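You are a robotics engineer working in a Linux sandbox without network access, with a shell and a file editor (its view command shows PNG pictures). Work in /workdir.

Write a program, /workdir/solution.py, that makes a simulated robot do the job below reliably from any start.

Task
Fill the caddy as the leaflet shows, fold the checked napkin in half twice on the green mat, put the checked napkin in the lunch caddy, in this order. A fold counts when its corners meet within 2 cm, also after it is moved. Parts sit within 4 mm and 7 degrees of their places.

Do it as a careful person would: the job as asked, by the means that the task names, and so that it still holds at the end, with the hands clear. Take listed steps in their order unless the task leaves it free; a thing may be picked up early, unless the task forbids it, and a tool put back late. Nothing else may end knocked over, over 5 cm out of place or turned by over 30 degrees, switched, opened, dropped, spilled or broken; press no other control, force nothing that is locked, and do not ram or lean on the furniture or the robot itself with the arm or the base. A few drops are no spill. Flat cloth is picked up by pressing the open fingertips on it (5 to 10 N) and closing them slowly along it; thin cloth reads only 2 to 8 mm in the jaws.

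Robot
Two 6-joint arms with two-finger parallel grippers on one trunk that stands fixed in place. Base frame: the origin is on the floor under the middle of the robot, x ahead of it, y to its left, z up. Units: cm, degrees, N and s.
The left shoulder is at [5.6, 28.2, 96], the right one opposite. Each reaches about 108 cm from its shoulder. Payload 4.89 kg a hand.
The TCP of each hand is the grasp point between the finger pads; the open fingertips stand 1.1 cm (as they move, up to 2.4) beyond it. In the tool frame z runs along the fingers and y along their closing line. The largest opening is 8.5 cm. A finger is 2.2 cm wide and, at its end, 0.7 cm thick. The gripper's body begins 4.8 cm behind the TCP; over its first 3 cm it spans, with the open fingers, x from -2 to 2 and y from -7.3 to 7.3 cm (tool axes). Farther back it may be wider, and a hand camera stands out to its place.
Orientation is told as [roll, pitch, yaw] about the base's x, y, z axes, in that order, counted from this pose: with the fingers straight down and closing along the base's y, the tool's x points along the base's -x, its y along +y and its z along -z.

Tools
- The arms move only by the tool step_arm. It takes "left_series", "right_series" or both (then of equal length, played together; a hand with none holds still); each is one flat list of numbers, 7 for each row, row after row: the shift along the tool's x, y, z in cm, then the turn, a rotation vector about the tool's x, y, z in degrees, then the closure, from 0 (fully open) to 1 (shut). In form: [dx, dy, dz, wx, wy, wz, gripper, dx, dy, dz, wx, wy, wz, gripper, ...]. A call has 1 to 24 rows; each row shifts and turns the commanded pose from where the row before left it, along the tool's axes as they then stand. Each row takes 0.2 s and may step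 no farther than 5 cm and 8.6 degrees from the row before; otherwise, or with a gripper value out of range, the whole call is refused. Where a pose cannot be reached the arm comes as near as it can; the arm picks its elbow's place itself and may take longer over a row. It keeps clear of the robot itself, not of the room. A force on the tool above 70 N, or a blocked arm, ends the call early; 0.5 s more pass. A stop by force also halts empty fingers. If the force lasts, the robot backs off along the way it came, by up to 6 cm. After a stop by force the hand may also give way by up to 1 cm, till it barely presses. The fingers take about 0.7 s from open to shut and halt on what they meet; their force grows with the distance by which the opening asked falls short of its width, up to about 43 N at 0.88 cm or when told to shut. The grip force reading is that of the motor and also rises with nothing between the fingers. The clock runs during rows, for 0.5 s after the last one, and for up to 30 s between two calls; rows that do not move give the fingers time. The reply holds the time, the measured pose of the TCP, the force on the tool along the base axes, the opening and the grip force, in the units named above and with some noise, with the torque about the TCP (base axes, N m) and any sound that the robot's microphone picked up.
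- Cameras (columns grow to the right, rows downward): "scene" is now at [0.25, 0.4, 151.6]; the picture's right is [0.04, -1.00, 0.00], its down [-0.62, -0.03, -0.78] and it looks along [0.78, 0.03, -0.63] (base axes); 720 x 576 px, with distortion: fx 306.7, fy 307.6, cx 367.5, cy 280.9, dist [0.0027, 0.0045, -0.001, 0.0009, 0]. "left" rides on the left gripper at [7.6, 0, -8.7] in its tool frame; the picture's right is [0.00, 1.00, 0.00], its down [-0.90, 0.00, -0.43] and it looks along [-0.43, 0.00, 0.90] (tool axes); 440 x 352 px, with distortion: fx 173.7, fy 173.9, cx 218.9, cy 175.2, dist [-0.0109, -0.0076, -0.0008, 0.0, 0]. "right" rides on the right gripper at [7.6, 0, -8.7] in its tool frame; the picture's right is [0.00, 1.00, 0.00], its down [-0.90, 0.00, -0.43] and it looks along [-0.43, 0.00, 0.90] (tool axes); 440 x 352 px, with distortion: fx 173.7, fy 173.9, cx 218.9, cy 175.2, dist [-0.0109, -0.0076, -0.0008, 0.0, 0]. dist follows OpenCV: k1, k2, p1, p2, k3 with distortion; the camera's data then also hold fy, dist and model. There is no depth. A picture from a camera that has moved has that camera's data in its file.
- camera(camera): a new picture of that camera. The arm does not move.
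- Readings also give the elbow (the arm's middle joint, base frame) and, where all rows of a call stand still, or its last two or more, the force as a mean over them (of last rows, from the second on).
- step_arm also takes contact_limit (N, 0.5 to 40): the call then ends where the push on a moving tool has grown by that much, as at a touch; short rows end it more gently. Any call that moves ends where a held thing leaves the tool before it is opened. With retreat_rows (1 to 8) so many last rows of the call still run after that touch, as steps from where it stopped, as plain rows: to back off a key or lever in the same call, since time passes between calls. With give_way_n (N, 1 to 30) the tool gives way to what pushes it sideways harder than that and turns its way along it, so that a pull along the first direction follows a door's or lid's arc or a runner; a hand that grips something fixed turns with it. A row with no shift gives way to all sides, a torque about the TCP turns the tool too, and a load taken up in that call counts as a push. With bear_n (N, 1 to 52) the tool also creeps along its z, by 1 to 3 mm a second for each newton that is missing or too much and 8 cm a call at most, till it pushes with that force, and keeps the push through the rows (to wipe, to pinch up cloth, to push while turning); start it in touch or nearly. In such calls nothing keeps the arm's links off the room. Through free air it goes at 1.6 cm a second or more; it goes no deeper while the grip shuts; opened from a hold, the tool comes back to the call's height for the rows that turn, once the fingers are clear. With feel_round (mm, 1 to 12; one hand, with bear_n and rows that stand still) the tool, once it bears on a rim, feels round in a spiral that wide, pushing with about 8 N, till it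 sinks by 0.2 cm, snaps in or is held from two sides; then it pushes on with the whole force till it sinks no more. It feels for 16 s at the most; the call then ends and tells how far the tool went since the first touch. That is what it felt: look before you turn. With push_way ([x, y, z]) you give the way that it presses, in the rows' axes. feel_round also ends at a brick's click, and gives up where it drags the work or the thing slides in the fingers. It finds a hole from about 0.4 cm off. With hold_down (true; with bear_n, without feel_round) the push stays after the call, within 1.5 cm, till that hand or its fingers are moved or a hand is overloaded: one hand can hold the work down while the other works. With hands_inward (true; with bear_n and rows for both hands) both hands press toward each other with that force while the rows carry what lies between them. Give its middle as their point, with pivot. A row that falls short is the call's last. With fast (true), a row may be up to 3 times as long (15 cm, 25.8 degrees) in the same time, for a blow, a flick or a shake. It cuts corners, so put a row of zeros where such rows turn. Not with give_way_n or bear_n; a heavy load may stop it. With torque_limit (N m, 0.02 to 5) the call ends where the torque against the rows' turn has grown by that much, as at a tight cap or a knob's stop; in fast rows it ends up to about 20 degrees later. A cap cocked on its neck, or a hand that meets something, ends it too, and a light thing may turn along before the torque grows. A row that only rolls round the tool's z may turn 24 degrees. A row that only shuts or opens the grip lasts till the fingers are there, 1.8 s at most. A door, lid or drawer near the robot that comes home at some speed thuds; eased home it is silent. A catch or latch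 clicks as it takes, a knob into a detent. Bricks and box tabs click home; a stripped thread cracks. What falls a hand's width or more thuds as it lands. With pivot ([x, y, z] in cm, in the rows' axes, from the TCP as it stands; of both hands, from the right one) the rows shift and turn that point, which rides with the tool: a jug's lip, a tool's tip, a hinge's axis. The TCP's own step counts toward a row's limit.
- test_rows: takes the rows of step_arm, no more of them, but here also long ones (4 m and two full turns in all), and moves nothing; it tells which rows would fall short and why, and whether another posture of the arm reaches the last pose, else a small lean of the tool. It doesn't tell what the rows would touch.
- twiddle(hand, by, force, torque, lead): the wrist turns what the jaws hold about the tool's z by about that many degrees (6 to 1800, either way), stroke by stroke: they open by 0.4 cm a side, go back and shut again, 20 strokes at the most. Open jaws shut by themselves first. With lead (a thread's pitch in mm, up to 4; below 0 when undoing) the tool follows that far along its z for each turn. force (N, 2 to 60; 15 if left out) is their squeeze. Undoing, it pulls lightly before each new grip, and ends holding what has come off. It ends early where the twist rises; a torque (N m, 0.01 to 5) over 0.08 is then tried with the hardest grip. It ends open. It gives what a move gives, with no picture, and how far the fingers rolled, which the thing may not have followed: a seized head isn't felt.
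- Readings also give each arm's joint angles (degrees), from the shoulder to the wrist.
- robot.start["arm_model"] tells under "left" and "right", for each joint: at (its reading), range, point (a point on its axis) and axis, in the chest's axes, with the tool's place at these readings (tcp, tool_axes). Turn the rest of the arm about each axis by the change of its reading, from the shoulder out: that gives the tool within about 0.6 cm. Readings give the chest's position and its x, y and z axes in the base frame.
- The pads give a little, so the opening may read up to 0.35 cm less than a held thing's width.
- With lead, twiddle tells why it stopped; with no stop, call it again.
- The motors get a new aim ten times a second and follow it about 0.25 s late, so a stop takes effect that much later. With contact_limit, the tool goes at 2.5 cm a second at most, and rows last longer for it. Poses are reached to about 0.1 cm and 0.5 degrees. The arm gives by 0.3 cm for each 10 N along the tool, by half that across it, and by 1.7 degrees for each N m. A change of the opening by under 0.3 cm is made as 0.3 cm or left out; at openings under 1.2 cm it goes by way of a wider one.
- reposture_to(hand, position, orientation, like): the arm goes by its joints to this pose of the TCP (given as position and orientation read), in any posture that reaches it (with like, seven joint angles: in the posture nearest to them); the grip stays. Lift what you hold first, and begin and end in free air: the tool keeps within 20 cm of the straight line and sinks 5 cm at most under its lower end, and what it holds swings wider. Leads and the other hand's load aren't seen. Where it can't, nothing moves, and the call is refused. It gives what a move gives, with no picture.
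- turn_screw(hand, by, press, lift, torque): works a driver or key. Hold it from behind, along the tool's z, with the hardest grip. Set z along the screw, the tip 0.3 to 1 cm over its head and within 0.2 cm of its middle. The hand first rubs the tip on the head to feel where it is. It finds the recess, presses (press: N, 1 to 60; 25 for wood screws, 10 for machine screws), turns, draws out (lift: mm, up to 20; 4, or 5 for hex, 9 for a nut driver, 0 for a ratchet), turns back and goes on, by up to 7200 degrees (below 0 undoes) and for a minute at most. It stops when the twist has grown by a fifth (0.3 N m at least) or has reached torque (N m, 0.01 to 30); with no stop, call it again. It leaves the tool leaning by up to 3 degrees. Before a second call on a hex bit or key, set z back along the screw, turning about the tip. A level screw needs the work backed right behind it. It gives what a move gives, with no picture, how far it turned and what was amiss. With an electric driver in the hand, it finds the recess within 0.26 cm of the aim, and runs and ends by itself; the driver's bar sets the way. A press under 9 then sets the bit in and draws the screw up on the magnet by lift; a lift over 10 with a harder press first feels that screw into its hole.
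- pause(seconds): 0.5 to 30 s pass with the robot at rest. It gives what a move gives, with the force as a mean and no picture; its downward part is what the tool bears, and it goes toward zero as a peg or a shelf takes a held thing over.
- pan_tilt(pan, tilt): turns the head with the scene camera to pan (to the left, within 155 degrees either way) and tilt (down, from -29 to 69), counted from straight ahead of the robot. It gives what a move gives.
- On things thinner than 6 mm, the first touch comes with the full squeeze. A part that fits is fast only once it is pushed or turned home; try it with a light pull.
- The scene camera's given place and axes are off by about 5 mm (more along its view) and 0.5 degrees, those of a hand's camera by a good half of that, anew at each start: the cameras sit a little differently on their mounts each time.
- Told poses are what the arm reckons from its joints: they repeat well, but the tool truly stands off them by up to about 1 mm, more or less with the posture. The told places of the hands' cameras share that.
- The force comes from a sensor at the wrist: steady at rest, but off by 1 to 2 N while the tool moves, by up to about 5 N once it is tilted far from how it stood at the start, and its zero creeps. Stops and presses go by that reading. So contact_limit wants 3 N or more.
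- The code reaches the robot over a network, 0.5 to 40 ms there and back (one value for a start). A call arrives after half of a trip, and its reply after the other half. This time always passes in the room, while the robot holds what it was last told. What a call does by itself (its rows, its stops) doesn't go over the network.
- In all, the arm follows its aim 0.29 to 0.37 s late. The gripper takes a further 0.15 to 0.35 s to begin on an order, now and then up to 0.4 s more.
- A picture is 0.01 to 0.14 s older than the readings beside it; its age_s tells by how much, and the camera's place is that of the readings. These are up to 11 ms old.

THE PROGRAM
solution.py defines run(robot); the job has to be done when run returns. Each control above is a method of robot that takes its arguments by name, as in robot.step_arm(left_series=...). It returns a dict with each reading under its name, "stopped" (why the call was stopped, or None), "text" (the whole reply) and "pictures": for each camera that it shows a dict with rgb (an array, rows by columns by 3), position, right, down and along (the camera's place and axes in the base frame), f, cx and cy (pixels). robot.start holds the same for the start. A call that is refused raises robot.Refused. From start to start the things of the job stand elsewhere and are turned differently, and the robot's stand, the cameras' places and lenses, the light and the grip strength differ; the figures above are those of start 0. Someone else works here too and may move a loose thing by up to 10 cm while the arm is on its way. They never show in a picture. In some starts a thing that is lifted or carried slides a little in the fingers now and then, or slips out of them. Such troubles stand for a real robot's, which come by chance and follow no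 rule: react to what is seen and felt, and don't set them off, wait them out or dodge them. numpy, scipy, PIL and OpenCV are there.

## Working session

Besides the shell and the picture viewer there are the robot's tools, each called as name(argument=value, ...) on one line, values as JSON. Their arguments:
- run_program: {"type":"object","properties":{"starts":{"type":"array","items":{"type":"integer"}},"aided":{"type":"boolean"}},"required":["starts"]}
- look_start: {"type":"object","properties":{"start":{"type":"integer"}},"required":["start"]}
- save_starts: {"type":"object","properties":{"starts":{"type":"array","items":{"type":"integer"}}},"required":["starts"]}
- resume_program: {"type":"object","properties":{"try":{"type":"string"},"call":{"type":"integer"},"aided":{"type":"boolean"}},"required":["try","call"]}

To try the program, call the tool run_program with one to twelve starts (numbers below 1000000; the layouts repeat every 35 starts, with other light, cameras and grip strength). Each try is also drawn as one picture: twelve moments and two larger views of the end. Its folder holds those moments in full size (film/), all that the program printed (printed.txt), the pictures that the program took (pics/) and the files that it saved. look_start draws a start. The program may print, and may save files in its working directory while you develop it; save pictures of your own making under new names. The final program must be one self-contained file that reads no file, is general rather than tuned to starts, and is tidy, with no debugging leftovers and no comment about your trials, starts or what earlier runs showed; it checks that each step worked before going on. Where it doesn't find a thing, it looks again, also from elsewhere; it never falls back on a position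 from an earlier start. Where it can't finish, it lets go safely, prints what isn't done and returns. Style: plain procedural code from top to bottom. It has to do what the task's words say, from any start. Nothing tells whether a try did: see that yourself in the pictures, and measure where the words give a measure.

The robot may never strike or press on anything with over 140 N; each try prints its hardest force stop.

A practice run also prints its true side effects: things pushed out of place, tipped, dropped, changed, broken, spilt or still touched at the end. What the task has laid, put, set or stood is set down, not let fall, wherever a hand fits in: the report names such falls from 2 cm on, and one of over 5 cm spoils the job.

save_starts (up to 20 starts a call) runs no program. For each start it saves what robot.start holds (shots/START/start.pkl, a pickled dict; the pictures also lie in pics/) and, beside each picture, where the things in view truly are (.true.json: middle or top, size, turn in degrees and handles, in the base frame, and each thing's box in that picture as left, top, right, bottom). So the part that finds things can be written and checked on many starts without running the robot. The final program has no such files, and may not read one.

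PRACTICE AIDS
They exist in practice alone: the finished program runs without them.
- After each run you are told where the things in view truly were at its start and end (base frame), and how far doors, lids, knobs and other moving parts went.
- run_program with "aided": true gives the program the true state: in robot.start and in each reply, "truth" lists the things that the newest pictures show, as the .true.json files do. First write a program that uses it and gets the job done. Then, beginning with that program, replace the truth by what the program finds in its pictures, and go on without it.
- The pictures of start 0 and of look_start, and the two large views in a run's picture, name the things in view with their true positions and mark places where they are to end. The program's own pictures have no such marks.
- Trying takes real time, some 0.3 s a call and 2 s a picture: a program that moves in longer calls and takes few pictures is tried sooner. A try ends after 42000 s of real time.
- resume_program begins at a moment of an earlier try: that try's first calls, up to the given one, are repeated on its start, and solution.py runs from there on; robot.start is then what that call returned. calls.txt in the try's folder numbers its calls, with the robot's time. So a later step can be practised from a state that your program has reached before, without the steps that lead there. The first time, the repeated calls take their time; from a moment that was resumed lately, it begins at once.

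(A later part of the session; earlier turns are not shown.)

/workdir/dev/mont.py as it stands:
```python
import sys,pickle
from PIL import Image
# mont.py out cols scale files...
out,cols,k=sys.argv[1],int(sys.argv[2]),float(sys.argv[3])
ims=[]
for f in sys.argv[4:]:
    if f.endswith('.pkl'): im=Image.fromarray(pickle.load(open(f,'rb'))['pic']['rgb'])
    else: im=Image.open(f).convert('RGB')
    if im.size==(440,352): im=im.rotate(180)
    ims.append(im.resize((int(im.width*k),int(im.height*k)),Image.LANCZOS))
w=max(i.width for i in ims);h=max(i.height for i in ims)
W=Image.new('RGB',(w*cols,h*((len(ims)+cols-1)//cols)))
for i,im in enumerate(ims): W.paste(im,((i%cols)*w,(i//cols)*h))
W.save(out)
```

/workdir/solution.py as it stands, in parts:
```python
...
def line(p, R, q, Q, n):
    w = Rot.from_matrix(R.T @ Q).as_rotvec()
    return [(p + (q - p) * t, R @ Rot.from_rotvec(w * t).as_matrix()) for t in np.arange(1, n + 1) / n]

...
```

View /workdir/dev/a.png

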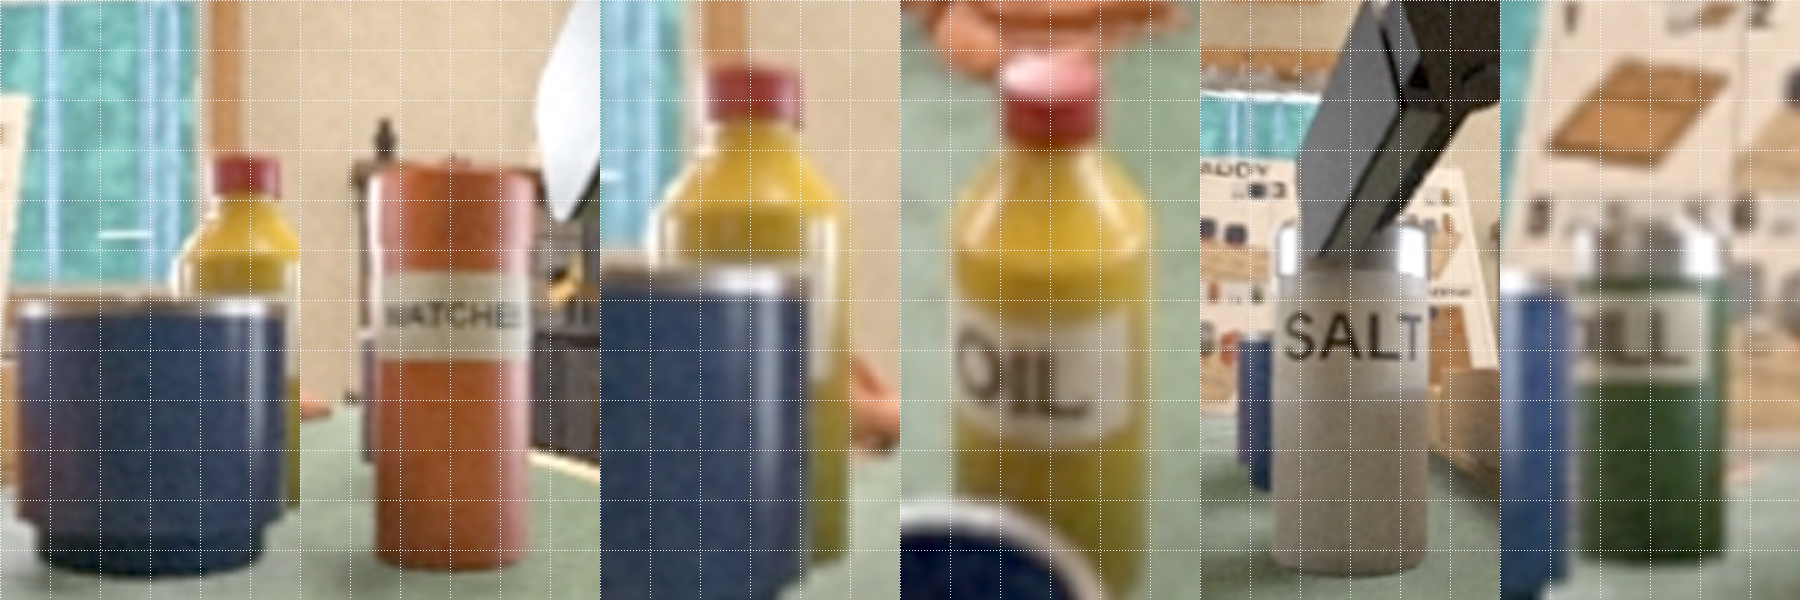

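```bash
cd /workdir; cat > dev/p1_motion.py <<'E'
import numpy as np, cv2, pickle
from scipy.spatial.transform import Rotation as Rot

DOWN = np.diag([-1.0, 1.0, -1.0])
UP = np.array([0.0, 0.0, 1.0])
state = {'aim': {}, 'grip': {}}

def aim_axes(tilt=0.0, heading=0.0, spin=0.0):
    """Tool axes with the fingers leaning by tilt toward heading, rolled by spin about their own line."""
    return (Rot.from_euler('yz', [-tilt, heading], degrees=True).as_matrix() @ DOWN
            @ Rot.from_euler('z', -spin, degrees=True).as_matrix())

def measured(hand):
    r = state['reply']
    return (np.array(r[hand + '_position'], float),
            Rot.from_euler('xyz', r[hand + '_orientation'], degrees=True).as_matrix() @ DOWN)

def begin(robot):
    state['reply'] = robot.start
    for hand in ('left', 'right'):
        state['aim'][hand] = measured(hand)
        state['grip'][hand] = closure(robot.start[hand + '_grip_width'])

def closure(width):
    return float(np.clip(1 - width / 8.5, 0, 1))

def play(robot, ways, **options):
    """ways: hand -> list of (position, axes, closure), all equally long."""
    count = len(next(iter(ways.values())))
    for first in range(0, count, 24):
        series = {}
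        for hand, way in ways.items():
            p, axes = state['aim'][hand]
            rows = []
            for q, new, grip in way[first:first + 24]:
                rows += [*(axes.T @ (q - p)), *Rot.from_matrix(axes.T @ new).as_rotvec(degrees=True), grip]
                p, axes = q, new
            series[hand + '_series'] = [float(v) for v in rows]
            state['aim'][hand], state['grip'][hand] = (p, axes), grip
        reply = state['reply'] = robot.step_arm(**series, **options)
        if reply['stopped'] or 'bear_n' in options:
            for hand in ways:
                state['aim'][hand] = measured(hand)
        if reply['stopped']:
            break
    return reply

def path(hand, stops, step=3.5, width=None, start=None):
    p, axes = start or state['aim'][hand]
    grip = state['grip'][hand] if width is None else closure(width)
    way = []
    for q, new in stops:
        q = np.array(q, float)
        new = axes if new is None else new
        turn = Rot.from_matrix(axes.T @ new).as_rotvec()
        n = max(1, int(np.ceil(max(np.linalg.norm(q - p) / step, np.degrees(np.linalg.norm(turn)) / 7.5))))
        way += [(p + (q - p) * t, axes @ Rot.from_rotvec(turn * t).as_matrix(), grip) for t in np.arange(1, n + 1) / n]
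        p, axes = q, new
    return way

def move(robot, hand, stops, step=3.5, width=None, rest=1, **options):
    way = path(hand, stops, step, width)
    return play(robot, {hand: way + way[-1:] * rest}, **options)

def set_jaws(robot, hand, width, rows=1):
    return play(robot, {hand: [(*state['aim'][hand], closure(width))] * rows})

def dbg(tag, hand):
    r = state['reply']; p, R = measured(hand); q, Q = state['aim'][hand]
    print(f"{tag} t={r['time_s']} {hand} p={p} err={np.round(p-q,2)} rot={np.round(Rot.from_matrix(R@Q.T).as_rotvec(degrees=True),1)} F={r[hand+'_force']} w={r[hand+'_grip_width']} gf={r[hand+'_gripper_force']} stop={r['stopped']}")

def snap(robot, cam, name=None):
    r = robot.camera(camera=cam)
    if name:
        pickle.dump({'pic': r['pictures'][cam], 'r': {k: v for k, v in state['reply'].items() if k != 'pictures'}, 'truth': r.get('truth')}, open(name + '.pkl', 'wb'))
    return r

BASE = {'left': np.array([6.0, 42.0, 96.0]), 'right': np.array([6.0, -42.0, 96.0])}

def reach_left(hand, p, axes):
    """Centimetres of arm length that this pose leaves unused."""
    w = p - 24.2 * axes[:, 2] - BASE[hand]
    side = 13.4 if hand == 'right' else -13.4
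    a = np.arctan2(w[1], w[0]) - np.arcsin(side / max(np.hypot(w[0], w[1]), 14))
    normal = np.array([-np.sin(a), np.cos(a), 0])
    link = np.cross(axes[:, 2], normal)
    link /= np.linalg.norm(link)
    return 81.7 - np.linalg.norm(w - side * normal - 10 * link)

def tip_depth(width):
    return np.sqrt(5.75 ** 2 - (width / 2 - 0.57) ** 2) - 3.3

def hand_balls(width):
    """Balls (x, y, z, radius in the tool frame) that cover the gripper and its camera."""
    h, tip = width / 2, tip_depth(width)
    half = [(x, h + r, tip - back, r) for x in (-0.8, 0, 0.8)
            for back, r in ((0.3, 0.37), (1.0, 0.42), (1.8, 0.5), (2.6, 0.58), (3.4, 0.68))]
    half += [(x, h + 0.8, tip - 4.5, 0.7) for x in (-1.3, 0, 1.3)]
    half += [(x, h + 1.7, tip - 4.4, 0.7) for x in (-0.6, 0.6)]
    half += [(x, y, z, 0.75) for x in (-0.6, 0.6)
             for y, z in np.linspace((h + 2.5, tip - 5.1), (6.2, -7.8), 5)]
    half += [(x, y, z, 0.7) for x in (-1.3, 1.3) for y, z in np.linspace((h + 0.8, tip - 4.5), (1.3, -7.7), 5)]
    balls = half + [(x, -y, z, r) for x, y, z, r in half]
    balls += [(0, 0, -7, 2.2), (0, 0, -10, 4.1), (0, 0, -14, 4.2), (0, 0, -19, 4.6), (8.2, 0, -10, 2.4), (5, 0, -11, 1.3)]
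    return np.array(balls)

def clearance(p, axes, width, posts):
    """Least gap between the hand and upright cylinders (x, y, radius, top)."""
    balls = hand_balls(width)
    c = p + balls[:, :3] @ axes.T
    posts = np.array(posts, float).reshape(-1, 4)
    out = np.linalg.norm(c[:, None, :2] - posts[:, :2], axis=2) - posts[:, 2]
    over = c[:, None, 2] - posts[:, 3]
    gap = np.hypot(np.maximum(out, 0), np.maximum(over, 0)) + np.minimum(np.maximum(out, over), 0)
    return (gap - balls[:, 3:]).min()
E
cat > dev/x_fill.py <<'E'

SIZE = {'cup': (2.7, 5.0), 'oil': (2.0, 9.7), 'salt': (1.56, 6.7), 'pepper': (1.56, 6.7), 'dill': (1.56, 6.7), 'match': (1.63, 7.6)}
HOLD = {'cup': 4.9, 'oil': 6.6, 'salt': 5.6, 'pepper': 5.6, 'dill': 5.6, 'match': 6.6}
STEPS = [('cup', 14, 7.38, 0), ('cup', 14, 0, 0), ('cup', 14, 7.38, 1), ('cup', 14, 0, 1), ('oil', 14, -7.38, 0),
         ('salt', 7.92, 8.08, 0), ('pepper', 7.92, 2.69, 0), ('dill', 7.92, -2.69, 0), ('match', 7.92, -8.08, 0)]

def kind_of(name):
    for k in SIZE:
        if k in name: return k

def run(robot):
    begin(robot)
    H = 'right'
    move(robot, 'left', [([62, 50, 104], None)])
    move(robot, H, [([76, -13, 104], aim_axes())])
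    tr = snap(robot, H)['truth']
    tr = tr['things'] if isinstance(tr, dict) else tr
    cad = [np.array(t['top']) + [6.3, 0.07, 0] for t in tr if t['name'] == 'lunch caddy' and 'top' in t][0]
    parts = [dict(kind=kind_of(t['name']), p=np.array(t['centre'][:2])) for t in tr if kind_of(t['name']) and 'centre' in t]
    print(cad, len(parts))
    walls = [(cad[0] + x, cad[1] + y, 0.5, 78) for x in np.arange(-17, 4.5, 1) for y in (-10.8, 10.8)]
    walls += [(cad[0] - 17, cad[1] + y, 0.5, 78) for y in np.arange(-10, 11, 1)]
    placed = []
    for n, (kind, hx, hy, level) in enumerate(STEPS):
        rad, tall = SIZE[kind]
        goal = np.array([cad[0] + hx, cad[1] + hy, 74.6 + 4.35 * level + HOLD[kind]])
        best = None
        for tilt in (20, 26, 32, 38):
            opts = []
            for hd in range(-50, 70, 5):
                A = aim_axes(tilt, hd)
                if min(reach_left(H, goal, A), reach_left(H, goal + UP * 9, A)) < 0.8: continue
                c = clearance(goal, A, 2 * rad + 0.9, walls + [q for q in placed if np.hypot(q[0] - goal[0], q[1] - goal[1]) > 1])
                opts.append((min(c, 1.2) - abs(hd - 10) * 0.002, hd))
            if not opts: continue
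            cp, hp = max(opts)
            for part in parts:
                if part['kind'] != kind: continue
                posts = walls + placed + [(*o['p'], SIZE[o['kind']][0], 74 + SIZE[o['kind']][1]) for o in parts if o is not part]
                g = np.r_[part['p'], 74 + HOLD[kind]]
                for hd in range(-80, 110, 5):
                    A = aim_axes(tilt, hd)
                    if min(reach_left(H, g, A), reach_left(H, g + UP * 11, A)) < 0.8: continue
                    c = clearance(g, A, min(2 * rad + 1.8, 8.5), posts)
                    sc = min(cp, c, 1.2) + 0.2 * min(c, 2) - abs(hd - hp) * 0.002 - tilt * 0.002
                    if best is None or sc > best[0]: best = (sc, tilt, hd, hp, part, g, c, cp)
        sc, tilt, hd, hp, part, g, c, cp = best
        print('plan', kind, tilt, hd, hp, g, round(c, 2), round(cp, 2))
        A, B = aim_axes(tilt, hd), aim_axes(tilt, hp)
        move(robot, H, [(g + UP * 11, A)], width=min(2 * rad + 1.8, 8.5), rest=2); dbg('above', H)
        tr = snap(robot, H, f'pre{n}')['truth']
        tr = tr['things'] if isinstance(tr, dict) else tr
        for t in tr:
            if kind_of(t['name']) == kind and np.linalg.norm(np.array(t['centre'][:2]) - g[:2]) < 11 and all(np.linalg.norm(np.array(t['centre'][:2]) - o['p']) > 1 for o in parts):
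                print('MOVED', t); g[:2] = t['centre'][:2]
                move(robot, H, [(g + UP * 11, A)])
        g[1] += 0.07
        move(robot, H, [(g, A)], step=2, rest=2); dbg('at', H)
        snap(robot, H, f'at{n}')
        set_jaws(robot, H, 2 * rad - 0.7); dbg('shut', H)
        move(robot, H, [(g + UP * 11, A)], step=2); dbg('lift', H)
        snap(robot, H, f'lift{n}')
        top = goal.copy(); top[2] = max(g[2] + 11, goal[2] + 4)
        move(robot, H, [(top, B)], step=2.5); dbg('carry', H)
        depth = 0.65 if level else 2.2
        move(robot, H, [(goal + UP * (depth + 0.6), B)], step=2, rest=2); dbg('over', H)
        snap(robot, H, f'over{n}')
        r = move(robot, H, [(goal - UP * 0.4, B)], step=0.2, rest=0, contact_limit=5); dbg('down', H)
        print('   short by', round(measured(H)[0][2] - goal[2], 2), r['text'][:200].replace('\n', ' | ') if n == 0 else '')
        set_jaws(robot, H, 2 * rad + 0.9); dbg('open', H)
        move(robot, H, [(top, B)], step=2.5); dbg('up', H)
        tr = snap(robot, H, f'post{n}')['truth']
        parts = [o for o in parts if o is not part]
        placed.append((goal[0], goal[1], rad, 74.6 + 4.35 * level + tall))
    move(robot, H, [([70, -28, 104], aim_axes())], width=8.5)
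    snap(robot, 'scene')
E
cat dev/p1_motion.py dev/x_fill.py > solution.py; python3 - <<'E'
import sys; sys.path.insert(0,'/workdir')
from solution import *
print(reach_left('right',np.array([106,-6,96.]),aim_axes(55,0)), 81.7-np.sqrt(42.5**2+39.2**2+2*42.5*39.2*np.cos(np.radians(13.2))))
print(reach_left('right',np.array([88,-16,91.]),aim_axes(10,-110)), 81.7-np.sqrt(42.5**2+39.2**2+2*42.5*39.2*np.cos(np.radians(21.5))))
print(reach_left('left',np.array([106,12,92.]),aim_axes(55,-10)), 81.7-np.sqrt(42.5**2+39.2**2+2*42.5*39.2*np.cos(np.radians(34.7))))
E
```

```text
0.509683013333202 0.5405587477749378
1.559420065118772 1.4314424166217776
3.7374739712394245 3.7110652418279386
```

run_program(starts=[0], aided=true)

```text
start 0: the program ran to its end; ended at 196 s after 131 calls; force stops 0; side effects: none; picture: runs/006_start0/film.png
truly, at the start (base frame, cm): salt shaker middle [66.1, 3.3, 77.3], turned -88.0 degrees; pepper shaker middle [88.8, 4.0, 77.3], turned -79.0 degrees; dill shaker middle [79.5, 11.4, 77.3], turned -102.0 degrees; match safe middle [69.6, -37.5, 77.8], turned -98.0 degrees; oil bottle middle [78.8, -32.0, 78.8], turned -109.0 degrees; enamel cup middle [69.9, 12.7, 76.5], turned -92.0 degrees; enamel cup middle [75.6, 3.9, 76.5], turned -85.0 degrees; enamel cup middle [70.4, -30.5, 76.5], turned -74.0 degrees; enamel cup middle [80.6, -39.9, 76.5], turned -93.0 degrees; checked napkin middle [92.0, 28.9, 74.0], its own corners [[77.0, 43.8, 74.2], [77.0, 14.0, 74.0], [107.0, 13.9, 74.0], [107.0, 44.0, 74.0]], 100% lying open; green mat top [102.5, -1.5, 74.0], turned -90.0 degrees; lunch caddy top [74.2, -13.0, 74.6], turned -90.0 degrees; lunch caddy middle [80.5, -13.0, 76.0], turned -90.0 degrees; wing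 nut middle [94.0, 47.0, 76.9], turned -10.0 degrees
truly, at the end (base frame, cm): salt shaker middle [88.5, -4.9, 77.9], turned -118.0 degrees; pepper shaker middle [88.4, -10.2, 77.9], turned -89.0 degrees; dill shaker middle [88.5, -15.6, 77.9], turned -102.0 degrees; match safe middle [88.5, -21.0, 78.4], turned -98.0 degrees; oil bottle middle [94.5, -20.3, 79.4], turned -108.0 degrees; enamel cup middle [94.5, -5.5, 77.1], turned -91.0 degrees; enamel cup middle [94.4, -5.5, 81.2], turned -130.0 degrees; enamel cup middle [94.4, -12.9, 81.2], turned -83.0 degrees; enamel cup middle [94.5, -12.9, 77.1], turned -98.0 degrees; checked napkin middle [92.0, 28.9, 74.0], its own corners [[77.0, 43.8, 74.2], [77.0, 14.0, 74.0], [107.0, 13.9, 74.0], [107.0, 44.0, 74.0]], 100% lying open; green mat top [102.5, -1.5, 74.0], turned -90.0 degrees; lunch caddy top [74.2, -13.0, 74.6], turned -90.0 degrees; lunch caddy middle [80.5, -13.0, 76.0], turned -90.0 degrees; nylon washer middle [94.0, 52.0, 76.9], turned 180.0 degrees; wing nut middle [94.0, 47.0, 76.9], turned -10.0 degrees; axle spacer middle [94.0, 57.0, 76.7], turned 180.0 degrees
1 stop=None
shut t=156.5 right p=[79.45 11.46 79.5 ] err=[-0.05 -0.01 -0.1 ] rot=[-0.2 -0.2  0.1] F=[0.0, -0.6, -0.4] w=3.11 gf=25.8 stop=None
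lift t=158.6 right p=[79.45 11.46 90.45] err=[-0.05 -0.01 -0.15] rot=[-0.3 -0.1  0.1] F=[0.4, -0.7, -2.1] w=3.11 gf=25.8 stop=None
carry t=161.9 right p=[ 88.38 -15.69  90.5 ] err=[-0.04 -0.07 -0.1 ] rot=[-0.3 -0.1  0.1] F=[0.3, 0.2, -1.5] w=3.11 gf=25.8 stop=None
over t=163.7 right p=[ 88.45 -15.65  82.84] err=[ 0.03 -0.03 -0.16] rot=[-0.2 -0.2  0.1] F=[0.2, -0.7, -1.4] w=3.11 gf=26.2 stop=None
down t=167.9 right p=[ 88.53 -15.62  80.13] err=[0. 0. 0.] rot=[0. 0. 0.] F=[0.6, -0.5, 0.0] w=3.11 gf=25.6 stop=stopped in row 17 (right hand): the force on the tool changed by as much as was asked; the commanded pose now lies on the row's line, as far along as the tool got
   short by -0.07 
open t=169.2 right p=[ 88.53 -15.62  80.13] err=[0. 0. 0.] rot=[-0.   0.   0.1] F=[0.3, -0.3, -0.5] w=4.0 gf=0.0 stop=None
up t=171.1 right p=[ 88.39 -15.62  90.57] err=[-0.03  0.   -0.03] rot=[0.3 0.1 0. ] F=[1.0, -0.4, -1.8] w=4.0 gf=0.1 stop=None
plan match 20 55 55 [ 69.6 -37.5  80.6] 10.19 0.93
above t=174.1 right p=[ 69.57 -37.54  91.46] err=[-0.03 -0.04 -0.14] rot=[ 0.3  0.2 -0.2] F=[0.5, -0.4, -1.2] w=5.12 gf=0.1 stop=None
at t=176.4 right p=[ 69.6  -37.42  80.48] err=[ 0.    0.01 -0.12] rot=[ 0.3  0.2 -0.1] F=[0.4, -0.4, -0.8] w=5.12 gf=0.1 stop=None
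shut t=178.6 right p=[ 69.61 -37.42  80.5 ] err=[ 0.01  0.01 -0.1 ] rot=[ 0.3  0.2 -0.1] F=[0.2, -0.4, -0.9] w=3.19 gf=24.8 stop=None
lift t=180.7 right p=[ 69.62 -37.46  91.43] err=[ 0.02 -0.03 -0.17] rot=[ 0.4  0.3 -0. ] F=[-0.3, 0.0, -2.6] w=3.19 gf=24.4 stop=None
carry t=183.6 right p=[ 88.35 -21.    91.44] err=[-0.07  0.01 -0.16] rot=[ 0.2 -0.  -0.1] F=[-0.1, -0.8, -1.9] w=3.19 gf=24.9 stop=None
over t=185.5 right p=[ 88.41 -21.02  83.85] err=[-0.01 -0.01 -0.15] rot=[ 0.3  0.  -0. ] F=[0.3, -0.7, -0.9] w=3.19 gf=25.0 stop=None
down t=189.7 right p=[ 88.48 -20.93  81.11] err=[0. 0. 0.] rot=[0. 0. 0.] F=[0.2, -0.4, 0.0] w=3.19 gf=25.3 stop=stopped in row 17 (right hand): the force on the tool changed by as much as was asked; the commanded pose now lies on the row's line, as far along as the tool got
   short by -0.09 
open t=190.9 right p=[ 88.48 -20.93  81.1 ] err=[ 0.    0.   -0.01] rot=[-0.1 -0.1 -0. ] F=[0.0, -0.3, -0.8] w=4.17 gf=0.0 stop=None
up t=193.0 right p=[ 88.38 -20.97  91.62] err=[-0.04  0.04  0.02] rot=[-0.1 -0.  -0. ] F=[0.2, -0.5, -1.5] w=4.17 gf=0.1 stop=None
```

```bash
cd /workdir; R=runs/006_start0; cut -c1-150 $R/printed.txt | head -34; grep -E "plan|short" $R/printed.txt | cut -c1-80; python3 dev/mont.py dev/b.png 4 1 $R/{pre0,at0,lift0,over0,pre3,lift3,over3,post3,pre4,lift4,over4,pre5,lift5,over5,lift7,over8}.pkl
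```

```text
[ 80.5  -12.93  74.6 ] 9
plan cup 20 10 10 [69.9 12.7 78.9] 2.36 1.2
above t=8.1 right p=[69.82 12.74 89.89] err=[-0.08  0.04 -0.01] rot=[ 0.2  0.  -0. ] F=[0.1, -1.4, -0.2] w=7.25 gf=0.0 stop=None
at t=10.4 right p=[69.83 12.78 78.84] err=[-0.07  0.01 -0.06] rot=[ 0.2  0.  -0. ] F=[-0.3, -0.7, -0.2] w=7.25 gf=0.2 stop=None
shut t=12.3 right p=[69.83 12.78 78.86] err=[-0.07  0.01 -0.04] rot=[ 0.2  0.  -0. ] F=[-0.2, -0.1, 0.0] w=5.29 gf=24.9 stop=None
lift t=14.4 right p=[69.86 12.78 89.93] err=[-0.04  0.01  0.03] rot=[ 0.2  0.  -0. ] F=[0.3, -0.7, -1.7] w=5.29 gf=25.6 stop=None
carry t=17.9 right p=[94.4  -5.61 89.95] err=[-0.1  -0.06  0.05] rot=[ 0.2  0.  -0. ] F=[-0.6, -0.6, -1.0] w=5.29 gf=25.3 stop=None
over t=19.8 right p=[94.46 -5.6  82.34] err=[-0.04 -0.05  0.04] rot=[ 0.2  0.  -0. ] F=[-0.2, -0.8, -0.7] w=5.29 gf=25.5 stop=None
down t=24.2 right p=[94.5  -5.58 79.47] err=[0. 0. 0.] rot=[0. 0. 0.] F=[0.1, -0.5, 0.4] w=5.29 gf=25.2 stop=stopped in row 17 (right hand): the force
   short by -0.03 time_s: 24.2 | left_position: [61.97, 50.0, 103.96] | left_orientation: [0.0, 0.0, -0.1] | left_force: [-0.1, -0.2, -0.2] | left_tor
open t=25.5 right p=[94.5  -5.58 79.47] err=[0. 0. 0.] rot=[0. 0. 0.] F=[0.0, -0.8, -0.5] w=6.33 gf=0.0 stop=None
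up t=27.4 right p=[94.5  -5.48 89.86] err=[ 0.    0.07 -0.04] rot=[-0.3 -0.  -0. ] F=[-0.1, -0.8, -1.4] w=6.33 gf=0.1 stop=None
plan cup 20 50 45 [ 80.6 -39.9  78.9] 2.09 1.13
above t=31.1 right p=[ 80.67 -39.87  90.02] err=[0.07 0.03 0.12] rot=[-0.1  0.1  0.1] F=[-0.3, -0.2, -1.3] w=7.25 gf=0.1 stop=None
at t=33.4 right p=[ 80.68 -39.9   78.99] err=[ 0.08 -0.07  0.09] rot=[-0.2  0.1  0.1] F=[-0.4, -0.3, -0.4] w=7.25 gf=0.1 stop=None
shut t=35.5 right p=[ 80.67 -39.91  79.01] err=[ 0.07 -0.08  0.11] rot=[-0.   0.1  0.1] F=[-0.6, -0.3, -0.8] w=5.32 gf=25.5 stop=None
lift t=37.6 right p=[ 80.66 -39.78  90.  ] err=[0.06 0.05 0.1 ] rot=[-0.1  0.1  0.1] F=[-0.4, -0.2, -2.0] w=5.32 gf=24.6 stop=None
carry t=41.1 right p=[ 94.5  -12.88  89.88] err=[ 0.    0.05 -0.02] rot=[0.  0.  0.2] F=[-0.4, -0.5, -1.9] w=5.32 gf=25.3 stop=None
over t=43.0 right p=[ 94.51 -12.85  82.28] err=[ 0.01  0.08 -0.02] rot=[-0.1 -0.1  0.2] F=[0.2, -0.3, -1.5] w=5.32 gf=25.0 stop=None
down t=46.8 right p=[ 94.65 -12.86  79.55] err=[0. 0. 0.] rot=[0. 0. 0.] F=[0.4, -0.7, -0.1] w=5.32 gf=24.5 stop=stopped in row 16 (right hand): the f
   short by 0.05 
open t=48.1 right p=[ 94.66 -12.86  79.55] err=[0.01 0.   0.  ] rot=[0. 0. 0.] F=[0.0, -0.8, -0.2] w=6.36 gf=0.0 stop=None
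up t=50.0 right p=[ 94.38 -12.89  90.  ] err=[-0.12  0.04  0.1 ] rot=[0.  0.  0.2] F=[0.0, 0.0, -1.7] w=6.36 gf=0.0 stop=None
plan cup 20 55 10 [75.6  3.9 78.9] 2.14 1.2
above t=53.0 right p=[75.54  3.99 89.93] err=[-0.06  0.09  0.03] rot=[-0.3 -0.3 -0. ] F=[0.1, -0.4, -1.0] w=7.25 gf=0.1 stop=None
at t=55.3 right p=[75.59  3.97 78.87] err=[-0.01  0.   -0.03] rot=[-0.2 -0.2 -0.1] F=[-0.3, -0.3, -1.2] w=7.25 gf=0.1 stop=None
shut t=57.6 right p=[75.59  3.97 78.88] err=[-0.01  0.   -0.02] rot=[-0.3 -0.3 -0.1] F=[-0.5, 0.0, -1.1] w=5.35 gf=24.9 stop=None
lift t=59.6 right p=[75.54  4.05 89.88] err=[-0.06  0.08 -0.02] rot=[-0.2 -0.2 -0.1] F=[0.0, -0.4, -2.5] w=5.35 gf=25.0 stop=None
carry t=62.4 right p=[94.44 -5.53 89.83] err=[-0.06  0.02 -0.07] rot=[-0.2 -0.2 -0.2] F=[-0.3, -0.4, -1.4] w=5.35 gf=25.1 stop=None
over t=64.0 right p=[94.43 -5.51 85.06] err=[-0.07  0.04 -0.04] rot=[-0.2 -0.2 -0.2] F=[0.0, -0.7, -1.2] w=5.35 gf=24.9 stop=None
down t=66.5 right p=[94.42 -5.51 83.59] err=[-0.08  0.04  0.14] rot=[-0.2 -0.2 -0.2] F=[0.2, -1.0, 0.5] w=5.35 gf=25.0 stop=None
   short by -0.26 
open t=67.8 right p=[94.41 -5.54 83.48] err=[-0.09  0.01  0.03] rot=[-0.2 -0.2 -0.2] F=[-0.2, -0.9, -0.5] w=6.27 gf=0.1 stop=None
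up t=69.3 right p=[94.42 -5.52 89.92] err=[-0.08  0.03  0.02] rot=[-0.2 -0.2 -0.2] F=[-0.1, -0.7, -1.6] w=6.27 gf=0.0 stop=None
plan cup 20 10 10 [69.9 12.7 78.9] 2.36 1.2
   short by -0.03 time_s: 24.2 | left_position: [61.97, 50.0, 103.96] | left_ori
plan cup 20 50 45 [ 80.6 -39.9  78.9] 2.09 1.13
   short by 0.05 
plan cup 20 55 10 [75.6  3.9 78.9] 2.14 1.2
   short by -0.26 
plan cup 20 55 45 [ 70.4 -30.5  78.9] 1.37 1.13
   short by -0.2 
plan oil 20 35 35 [ 78.8 -32.   80.6] 3.19 1.15
   short by 0.15 
plan salt 20 40 10 [66.1  3.3 79.6] 1.97 1.2
   short by -0.04 
plan pepper 20 35 25 [88.8  4.  79.6] 2.16 0.65
   short by 0.03 
plan dill 20 40 40 [79.5 11.4 79.6] 7.69 0.69
   short by -0.07 
plan match 20 55 55 [ 69.6 -37.5  80.6] 10.19 0.93
   short by -0.09 
```

View /workdir/dev/b.png

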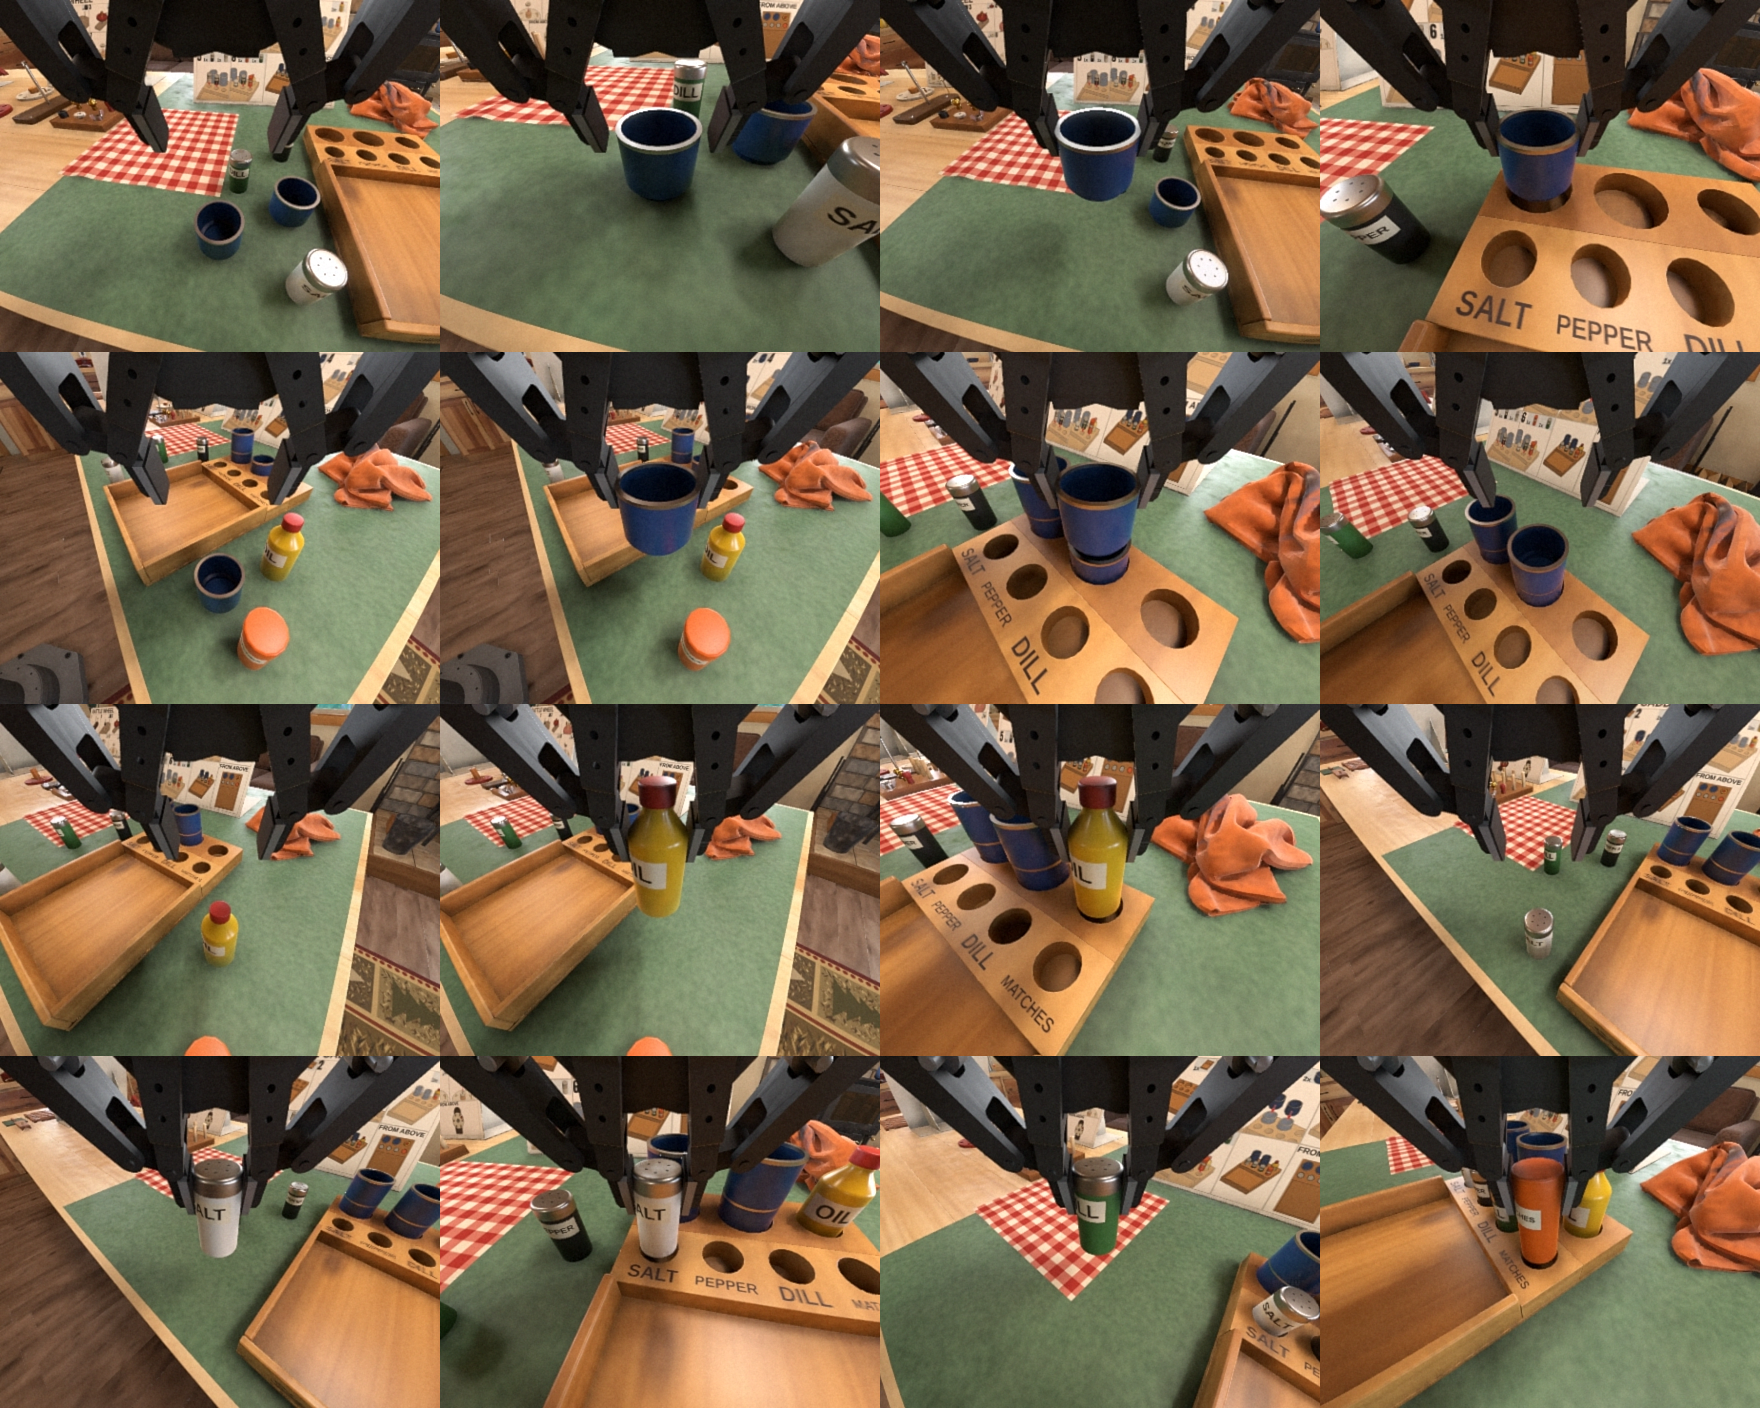

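```bash
cd /workdir; tail -2 runs/006_start0/calls.txt; cat > dev/x_cloth.py <<'E'

def napkin(robot, cam='scene', name=None):
    tr = snap(robot, cam, name)['truth']
    tr = tr['things'] if isinstance(tr, dict) else tr
    for t in tr:
        if t['name'] == 'checked napkin':
            print('  napkin', name, t['own_corners'], 'top', t['top_z'], 'open', t['lies_open'])
            return np.array(t['own_corners'])

def together(robot, stops, step=3.0, width=None, rest=1, **options):
    ways = {h: path(h, s, step, width) for h, s in stops.items()}
    n = max(len(w) for w in ways.values()) + rest
    return play(robot, {h: w + w[-1:] * (n - len(w)) for h, w in ways.items()}, **options)

def pinch(robot, hand, xy, axes, width=4.0, force=7, rows=12, z=74.0):
    tip = lambda h: np.r_[xy, z + h] - axes[:, 2] * tip_depth(width)
    move(robot, hand, [(tip(6), axes)], width=width)
    move(robot, hand, [(tip(1.0), axes)], step=2)
    move(robot, hand, [(tip(-0.6), axes)], step=0.15, rest=0, contact_limit=4); dbg('touch', hand)
    p, A = state['aim'][hand]
    play(robot, {hand: [(p, A, closure(width))] * 2 + [(p, A, closure(w)) for w in np.linspace(width, 0, rows)] + [(p, A, 1.0)] * 2}, bear_n=force); dbg('pinched', hand)
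E
cat > dev/x_run.py <<'E'

def run(robot):
    begin(robot)
    move(robot, 'right', [([66, -4, 96], aim_axes(40, 70))])
    c = napkin(robot, 'right', 'a0')
    A = aim_axes()
    pinch(robot, 'left', [78.8, 29], A)
    napkin(robot, 'left', 'a1'); napkin(robot, 'right', 'a2')
    p = state['aim']['left'][0]
    move(robot, 'left', [(p + [0, 0, 1.5], A)], step=1); dbg('lift', 'left')
    napkin(robot, 'left', 'a3')
    move(robot, 'left', [(p + [-6, 0, 1.5], A), (p + [-12, -4, 1.5], A)], step=1); dbg('drag', 'left')
    napkin(robot, 'left', 'a4'); napkin(robot, 'right', 'a5')
    move(robot, 'left', [(p + [-12, -4, 0.3], A)], step=1)
    set_jaws(robot, 'left', 4)
    move(robot, 'left', [(p + [-12, -4, 8], A), ([80, 25, 100], A)], width=8.5)
    napkin(robot, 'left', 'a6'); napkin(robot, 'right', 'a7')
E
cat dev/p1_motion.py dev/x_cloth.py dev/x_run.py > solution.py
```

```text
130 195.5 s step_arm
131 195.6 s camera
```

resume_program(try="runs/006_start0", call=130, aided=true)

```text
start 0: the program ran to its end; ended at 223 s after 18 calls; force stops 0; side effects: none; picture: runs/007_start0/film.png
truly, at the start (base frame, cm): salt shaker middle [66.1, 3.3, 77.3], turned -88.0 degrees; pepper shaker middle [88.8, 4.0, 77.3], turned -79.0 degrees; dill shaker middle [79.5, 11.4, 77.3], turned -102.0 degrees; match safe middle [69.6, -37.5, 77.8], turned -98.0 degrees; oil bottle middle [78.8, -32.0, 78.8], turned -109.0 degrees; enamel cup middle [69.9, 12.7, 76.5], turned -92.0 degrees; enamel cup middle [75.6, 3.9, 76.5], turned -85.0 degrees; enamel cup middle [70.4, -30.5, 76.5], turned -74.0 degrees; enamel cup middle [80.6, -39.9, 76.5], turned -93.0 degrees; checked napkin middle [92.0, 28.9, 74.0], its own corners [[77.0, 43.8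, 74.2], [77.0, 14.0, 74.0], [107.0, 13.9, 74.0], [107.0, 44.0, 74.0]], 100% lying open; green mat top [102.5, -1.5, 74.0], turned -90.0 degrees; lunch caddy top [74.2, -13.0, 74.6], turned -90.0 degrees; lunch caddy middle [80.5, -13.0, 76.0], turned -90.0 degrees; wing nut middle [94.0, 47.0, 76.9], turned -10.0 degrees
truly, at the end (base frame, cm): salt shaker middle [88.5, -4.9, 77.9], turned -118.0 degrees; pepper shaker middle [88.4, -10.2, 77.9], turned -89.0 degrees; dill shaker middle [88.5, -15.6, 77.9], turned -102.0 degrees; match safe middle [88.5, -21.0, 78.4], turned -98.0 degrees; oil bottle middle [94.5, -20.3, 79.4], turned -108.0 degrees; enamel cup middle [94.5, -5.5, 77.1], turned -91.0 degrees; enamel cup middle [94.4, -5.5, 81.2], turned -130.0 degrees; enamel cup middle [94.4, -12.9, 81.2], turned -83.0 degrees; enamel cup middle [94.5, -12.9, 77.1], turned -98.0 degrees; checked napkin middle [91.0, 29.1, 74.2], its own corners [[75.2, 41.4, 74.2], [75.8, 16.4, 74.0], [105.7, 14.4, 74.0], [105.1, 44.4, 74.0]], 95% lying open; green mat top [102.5, -1.5, 74.0], turned -90.0 degrees; lunch caddy top [74.2, -13.0, 74.6], turned -90.0 degrees; lunch caddy middle [80.5, -13.0, 76.0], turned -90.0 degrees; wing nut middle [94.0, 47.0, 76.9], turned -10.0 degrees; crank handle middle [99.0, 46.9, 77.5], turned 180.0 degrees; nylon washer middle [94.0, 52.0, 76.9], turned 180.0 degrees
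  napkin a0 [[77.0, 43.8, 74.2], [77.0, 14.0, 74.0], [107.0, 13.9, 74.0], [107.0, 44.0, 74.0]] top 74.4 open 1.0
touch t=205.4 left p=[78.82 28.93 76.38] err=[0. 0. 0.] rot=[0. 0. 0.] F=[-0.1, -0.3, 0.6] w=3.95 gf=0.1 stop=stopped in row 8 (left hand): the force on the tool changed by as much as was asked; the commanded pose now lies on the row's line, as far along as the tool got
pinched t=212.7 left p=[78.82 28.89 76.5 ] err=[0. 0. 0.] rot=[0. 0. 0.] F=[0.4, 0.2, 7.6] w=0.0 gf=34.3 stop=None
  napkin a1 [[75.1, 41.0, 74.2], [75.8, 16.9, 74.0], [105.7, 14.4, 74.0], [105.0, 44.4, 74.0]] top 76.0 open 0.94
  napkin a2 [[75.1, 41.0, 74.2], [75.8, 16.9, 74.0], [105.7, 14.4, 74.0], [105.0, 44.4, 74.0]] top 76.0 open 0.94
lift t=214.0 left p=[78.79 29.02 77.67] err=[-0.03  0.13 -0.33] rot=[-0.1 -0.  -0. ] F=[0.1, -0.1, -0.4] w=0.0 gf=34.7 stop=None
  napkin a3 [[75.2, 41.4, 74.2], [75.8, 16.4, 74.0], [105.7, 14.4, 74.0], [105.1, 44.4, 74.0]] top 75.9 open 0.95
drag t=217.7 left p=[66.81 24.93 77.69] err=[-0.01  0.04 -0.31] rot=[-0.1 -0.1 -0.1] F=[0.6, 0.2, 0.2] w=0.0 gf=34.9 stop=None
  napkin a4 [[75.2, 41.4, 74.2], [75.8, 16.4, 74.0], [105.7, 14.4, 74.0], [105.1, 44.4, 74.0]] top 75.9 open 0.95
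  napkin a5 [[75.2, 41.4, 74.2], [75.8, 16.4, 74.0], [105.7, 14.4, 74.0], [105.1, 44.4, 74.0]] top 75.9 open 0.95
  napkin a6 [[75.2, 41.4, 74.2], [75.8, 16.4, 74.0], [105.7, 14.4, 74.0], [105.1, 44.4, 74.0]] top 75.9 open 0.95
  napkin a7 [[75.2, 41.4, 74.2], [75.8, 16.4, 74.0], [105.7, 14.4, 74.0], [105.1, 44.4, 74.0]] top 75.9 open 0.95
```

```bash
cd /workdir; R=runs/007_start0; python3 dev/mont.py dev/b.png 2 1.6 $R/{a1,a2,a3,a6}.pkl
```

```text
(no output)
```

View /workdir/dev/b.png

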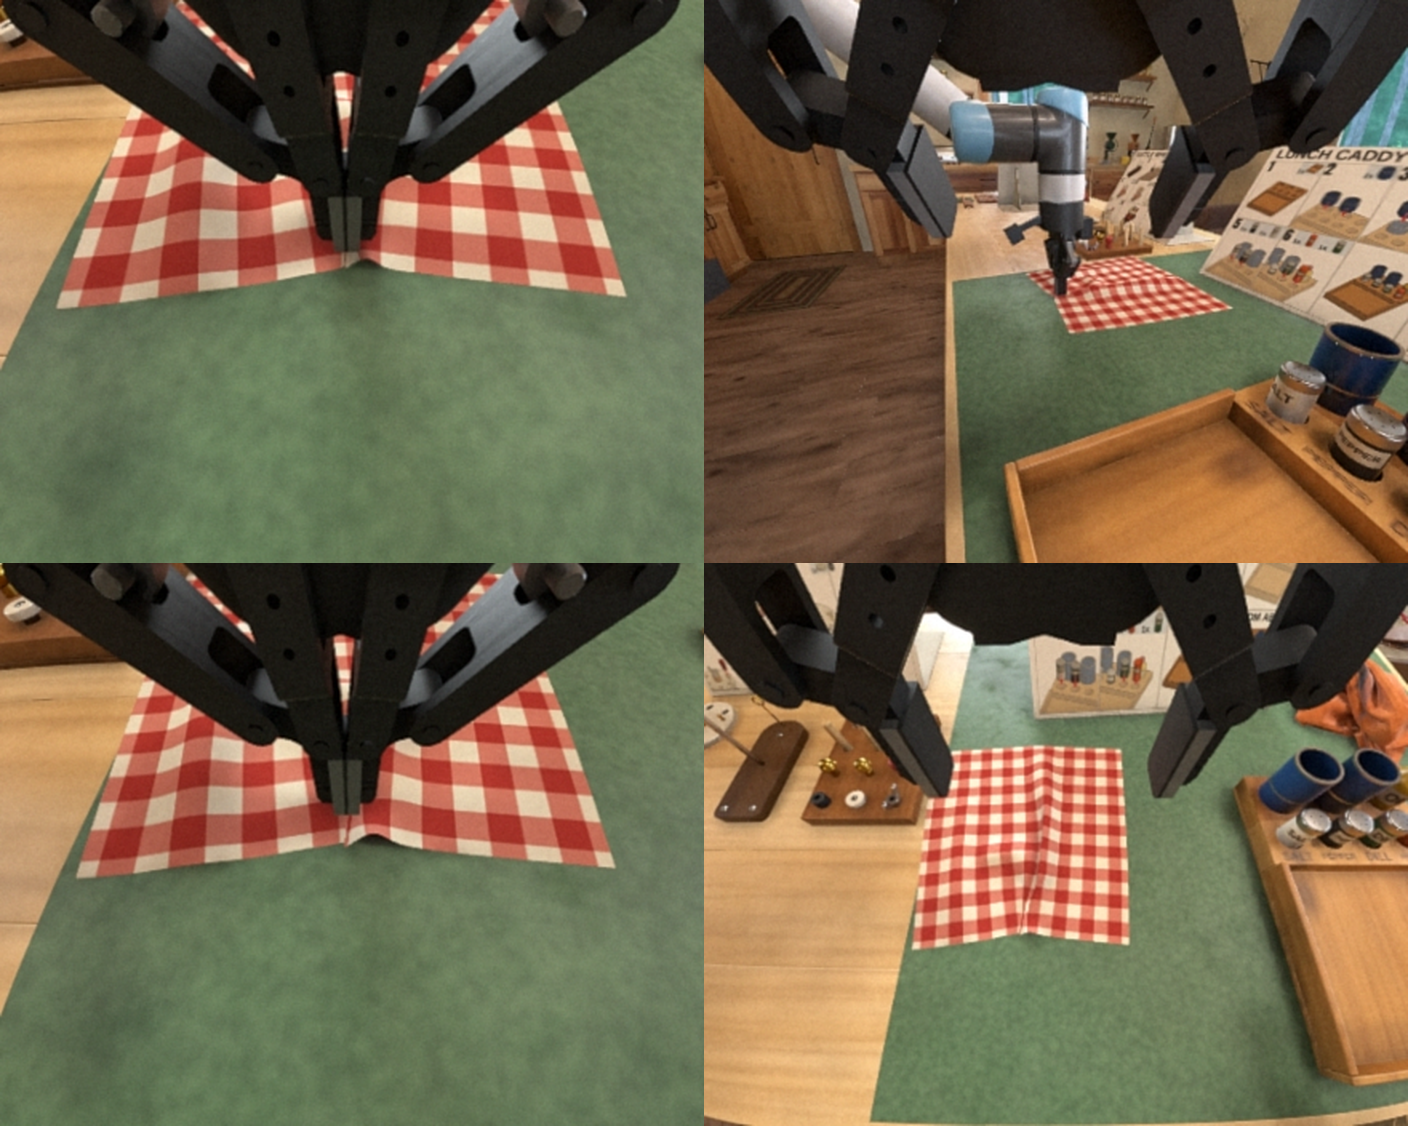

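```bash
cd /workdir; python3 - <<'E'
s=open('dev/x_cloth.py').read()
s=s[:s.index('def pinch')]+'''def pinch(robot, hand, xy, axes, width=4.0, force=7, rows=6, z=74.0, last=1.4, tag=None):
    tip = lambda h: np.r_[xy, z + h] - axes[:, 2] * tip_depth(width)
    move(robot, hand, [(tip(6), axes)], width=width)
    move(robot, hand, [(tip(0.8), axes)], step=2)
    move(robot, hand, [(tip(-0.6), axes)], step=0.15, rest=0, contact_limit=4); dbg('touch', hand)
    p, A = state['aim'][hand]
    play(robot, {hand: [(p, A, closure(width))] * 2 + [(p, A, closure(w)) for w in np.linspace(width, last, rows + 1)[1:]] + [(p, A, 1.0)] * 2}, bear_n=force); dbg('pinched', hand)
'''
open('dev/x_cloth.py','w').write(s)
s=open('dev/p1_motion.py').read()
s=s.replace("stop={r['stopped']}\")","stop={str(r['stopped'])[:60]}\")")
open('dev/p1_motion.py','w').write(s)
E
cat > dev/x_run.py <<'E'

def run(robot):
    begin(robot)
    move(robot, 'right', [([72, 4, 90], aim_axes(45, 60))])
    A = aim_axes(0, 90)
    pinch(robot, 'left', [78.5, 29], A, width=5)
    napkin(robot, 'left', 'a1')
    p = state['aim']['left'][0]
    move(robot, 'left', [(p + [0, 0, 3], A)], step=1); dbg('lift', 'left')
    napkin(robot, 'left', 'a3')
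    move(robot, 'left', [(p + [-6, 0, 3], A), (p + [-12, -4, 3], A)], step=1); dbg('drag', 'left')
    napkin(robot, 'left', 'a4'); napkin(robot, 'right', 'a5')
    move(robot, 'left', [(p + [-12, -4, 0.5], A)], step=1)
    set_jaws(robot, 'left', 4)
    move(robot, 'left', [(p + [-12, -4, 8], A), ([80, 25, 100], aim_axes())], width=8.5)
    napkin(robot, 'left', 'a6')
E
cat dev/p1_motion.py dev/x_cloth.py dev/x_run.py > solution.py
```

```text
(no output)
```

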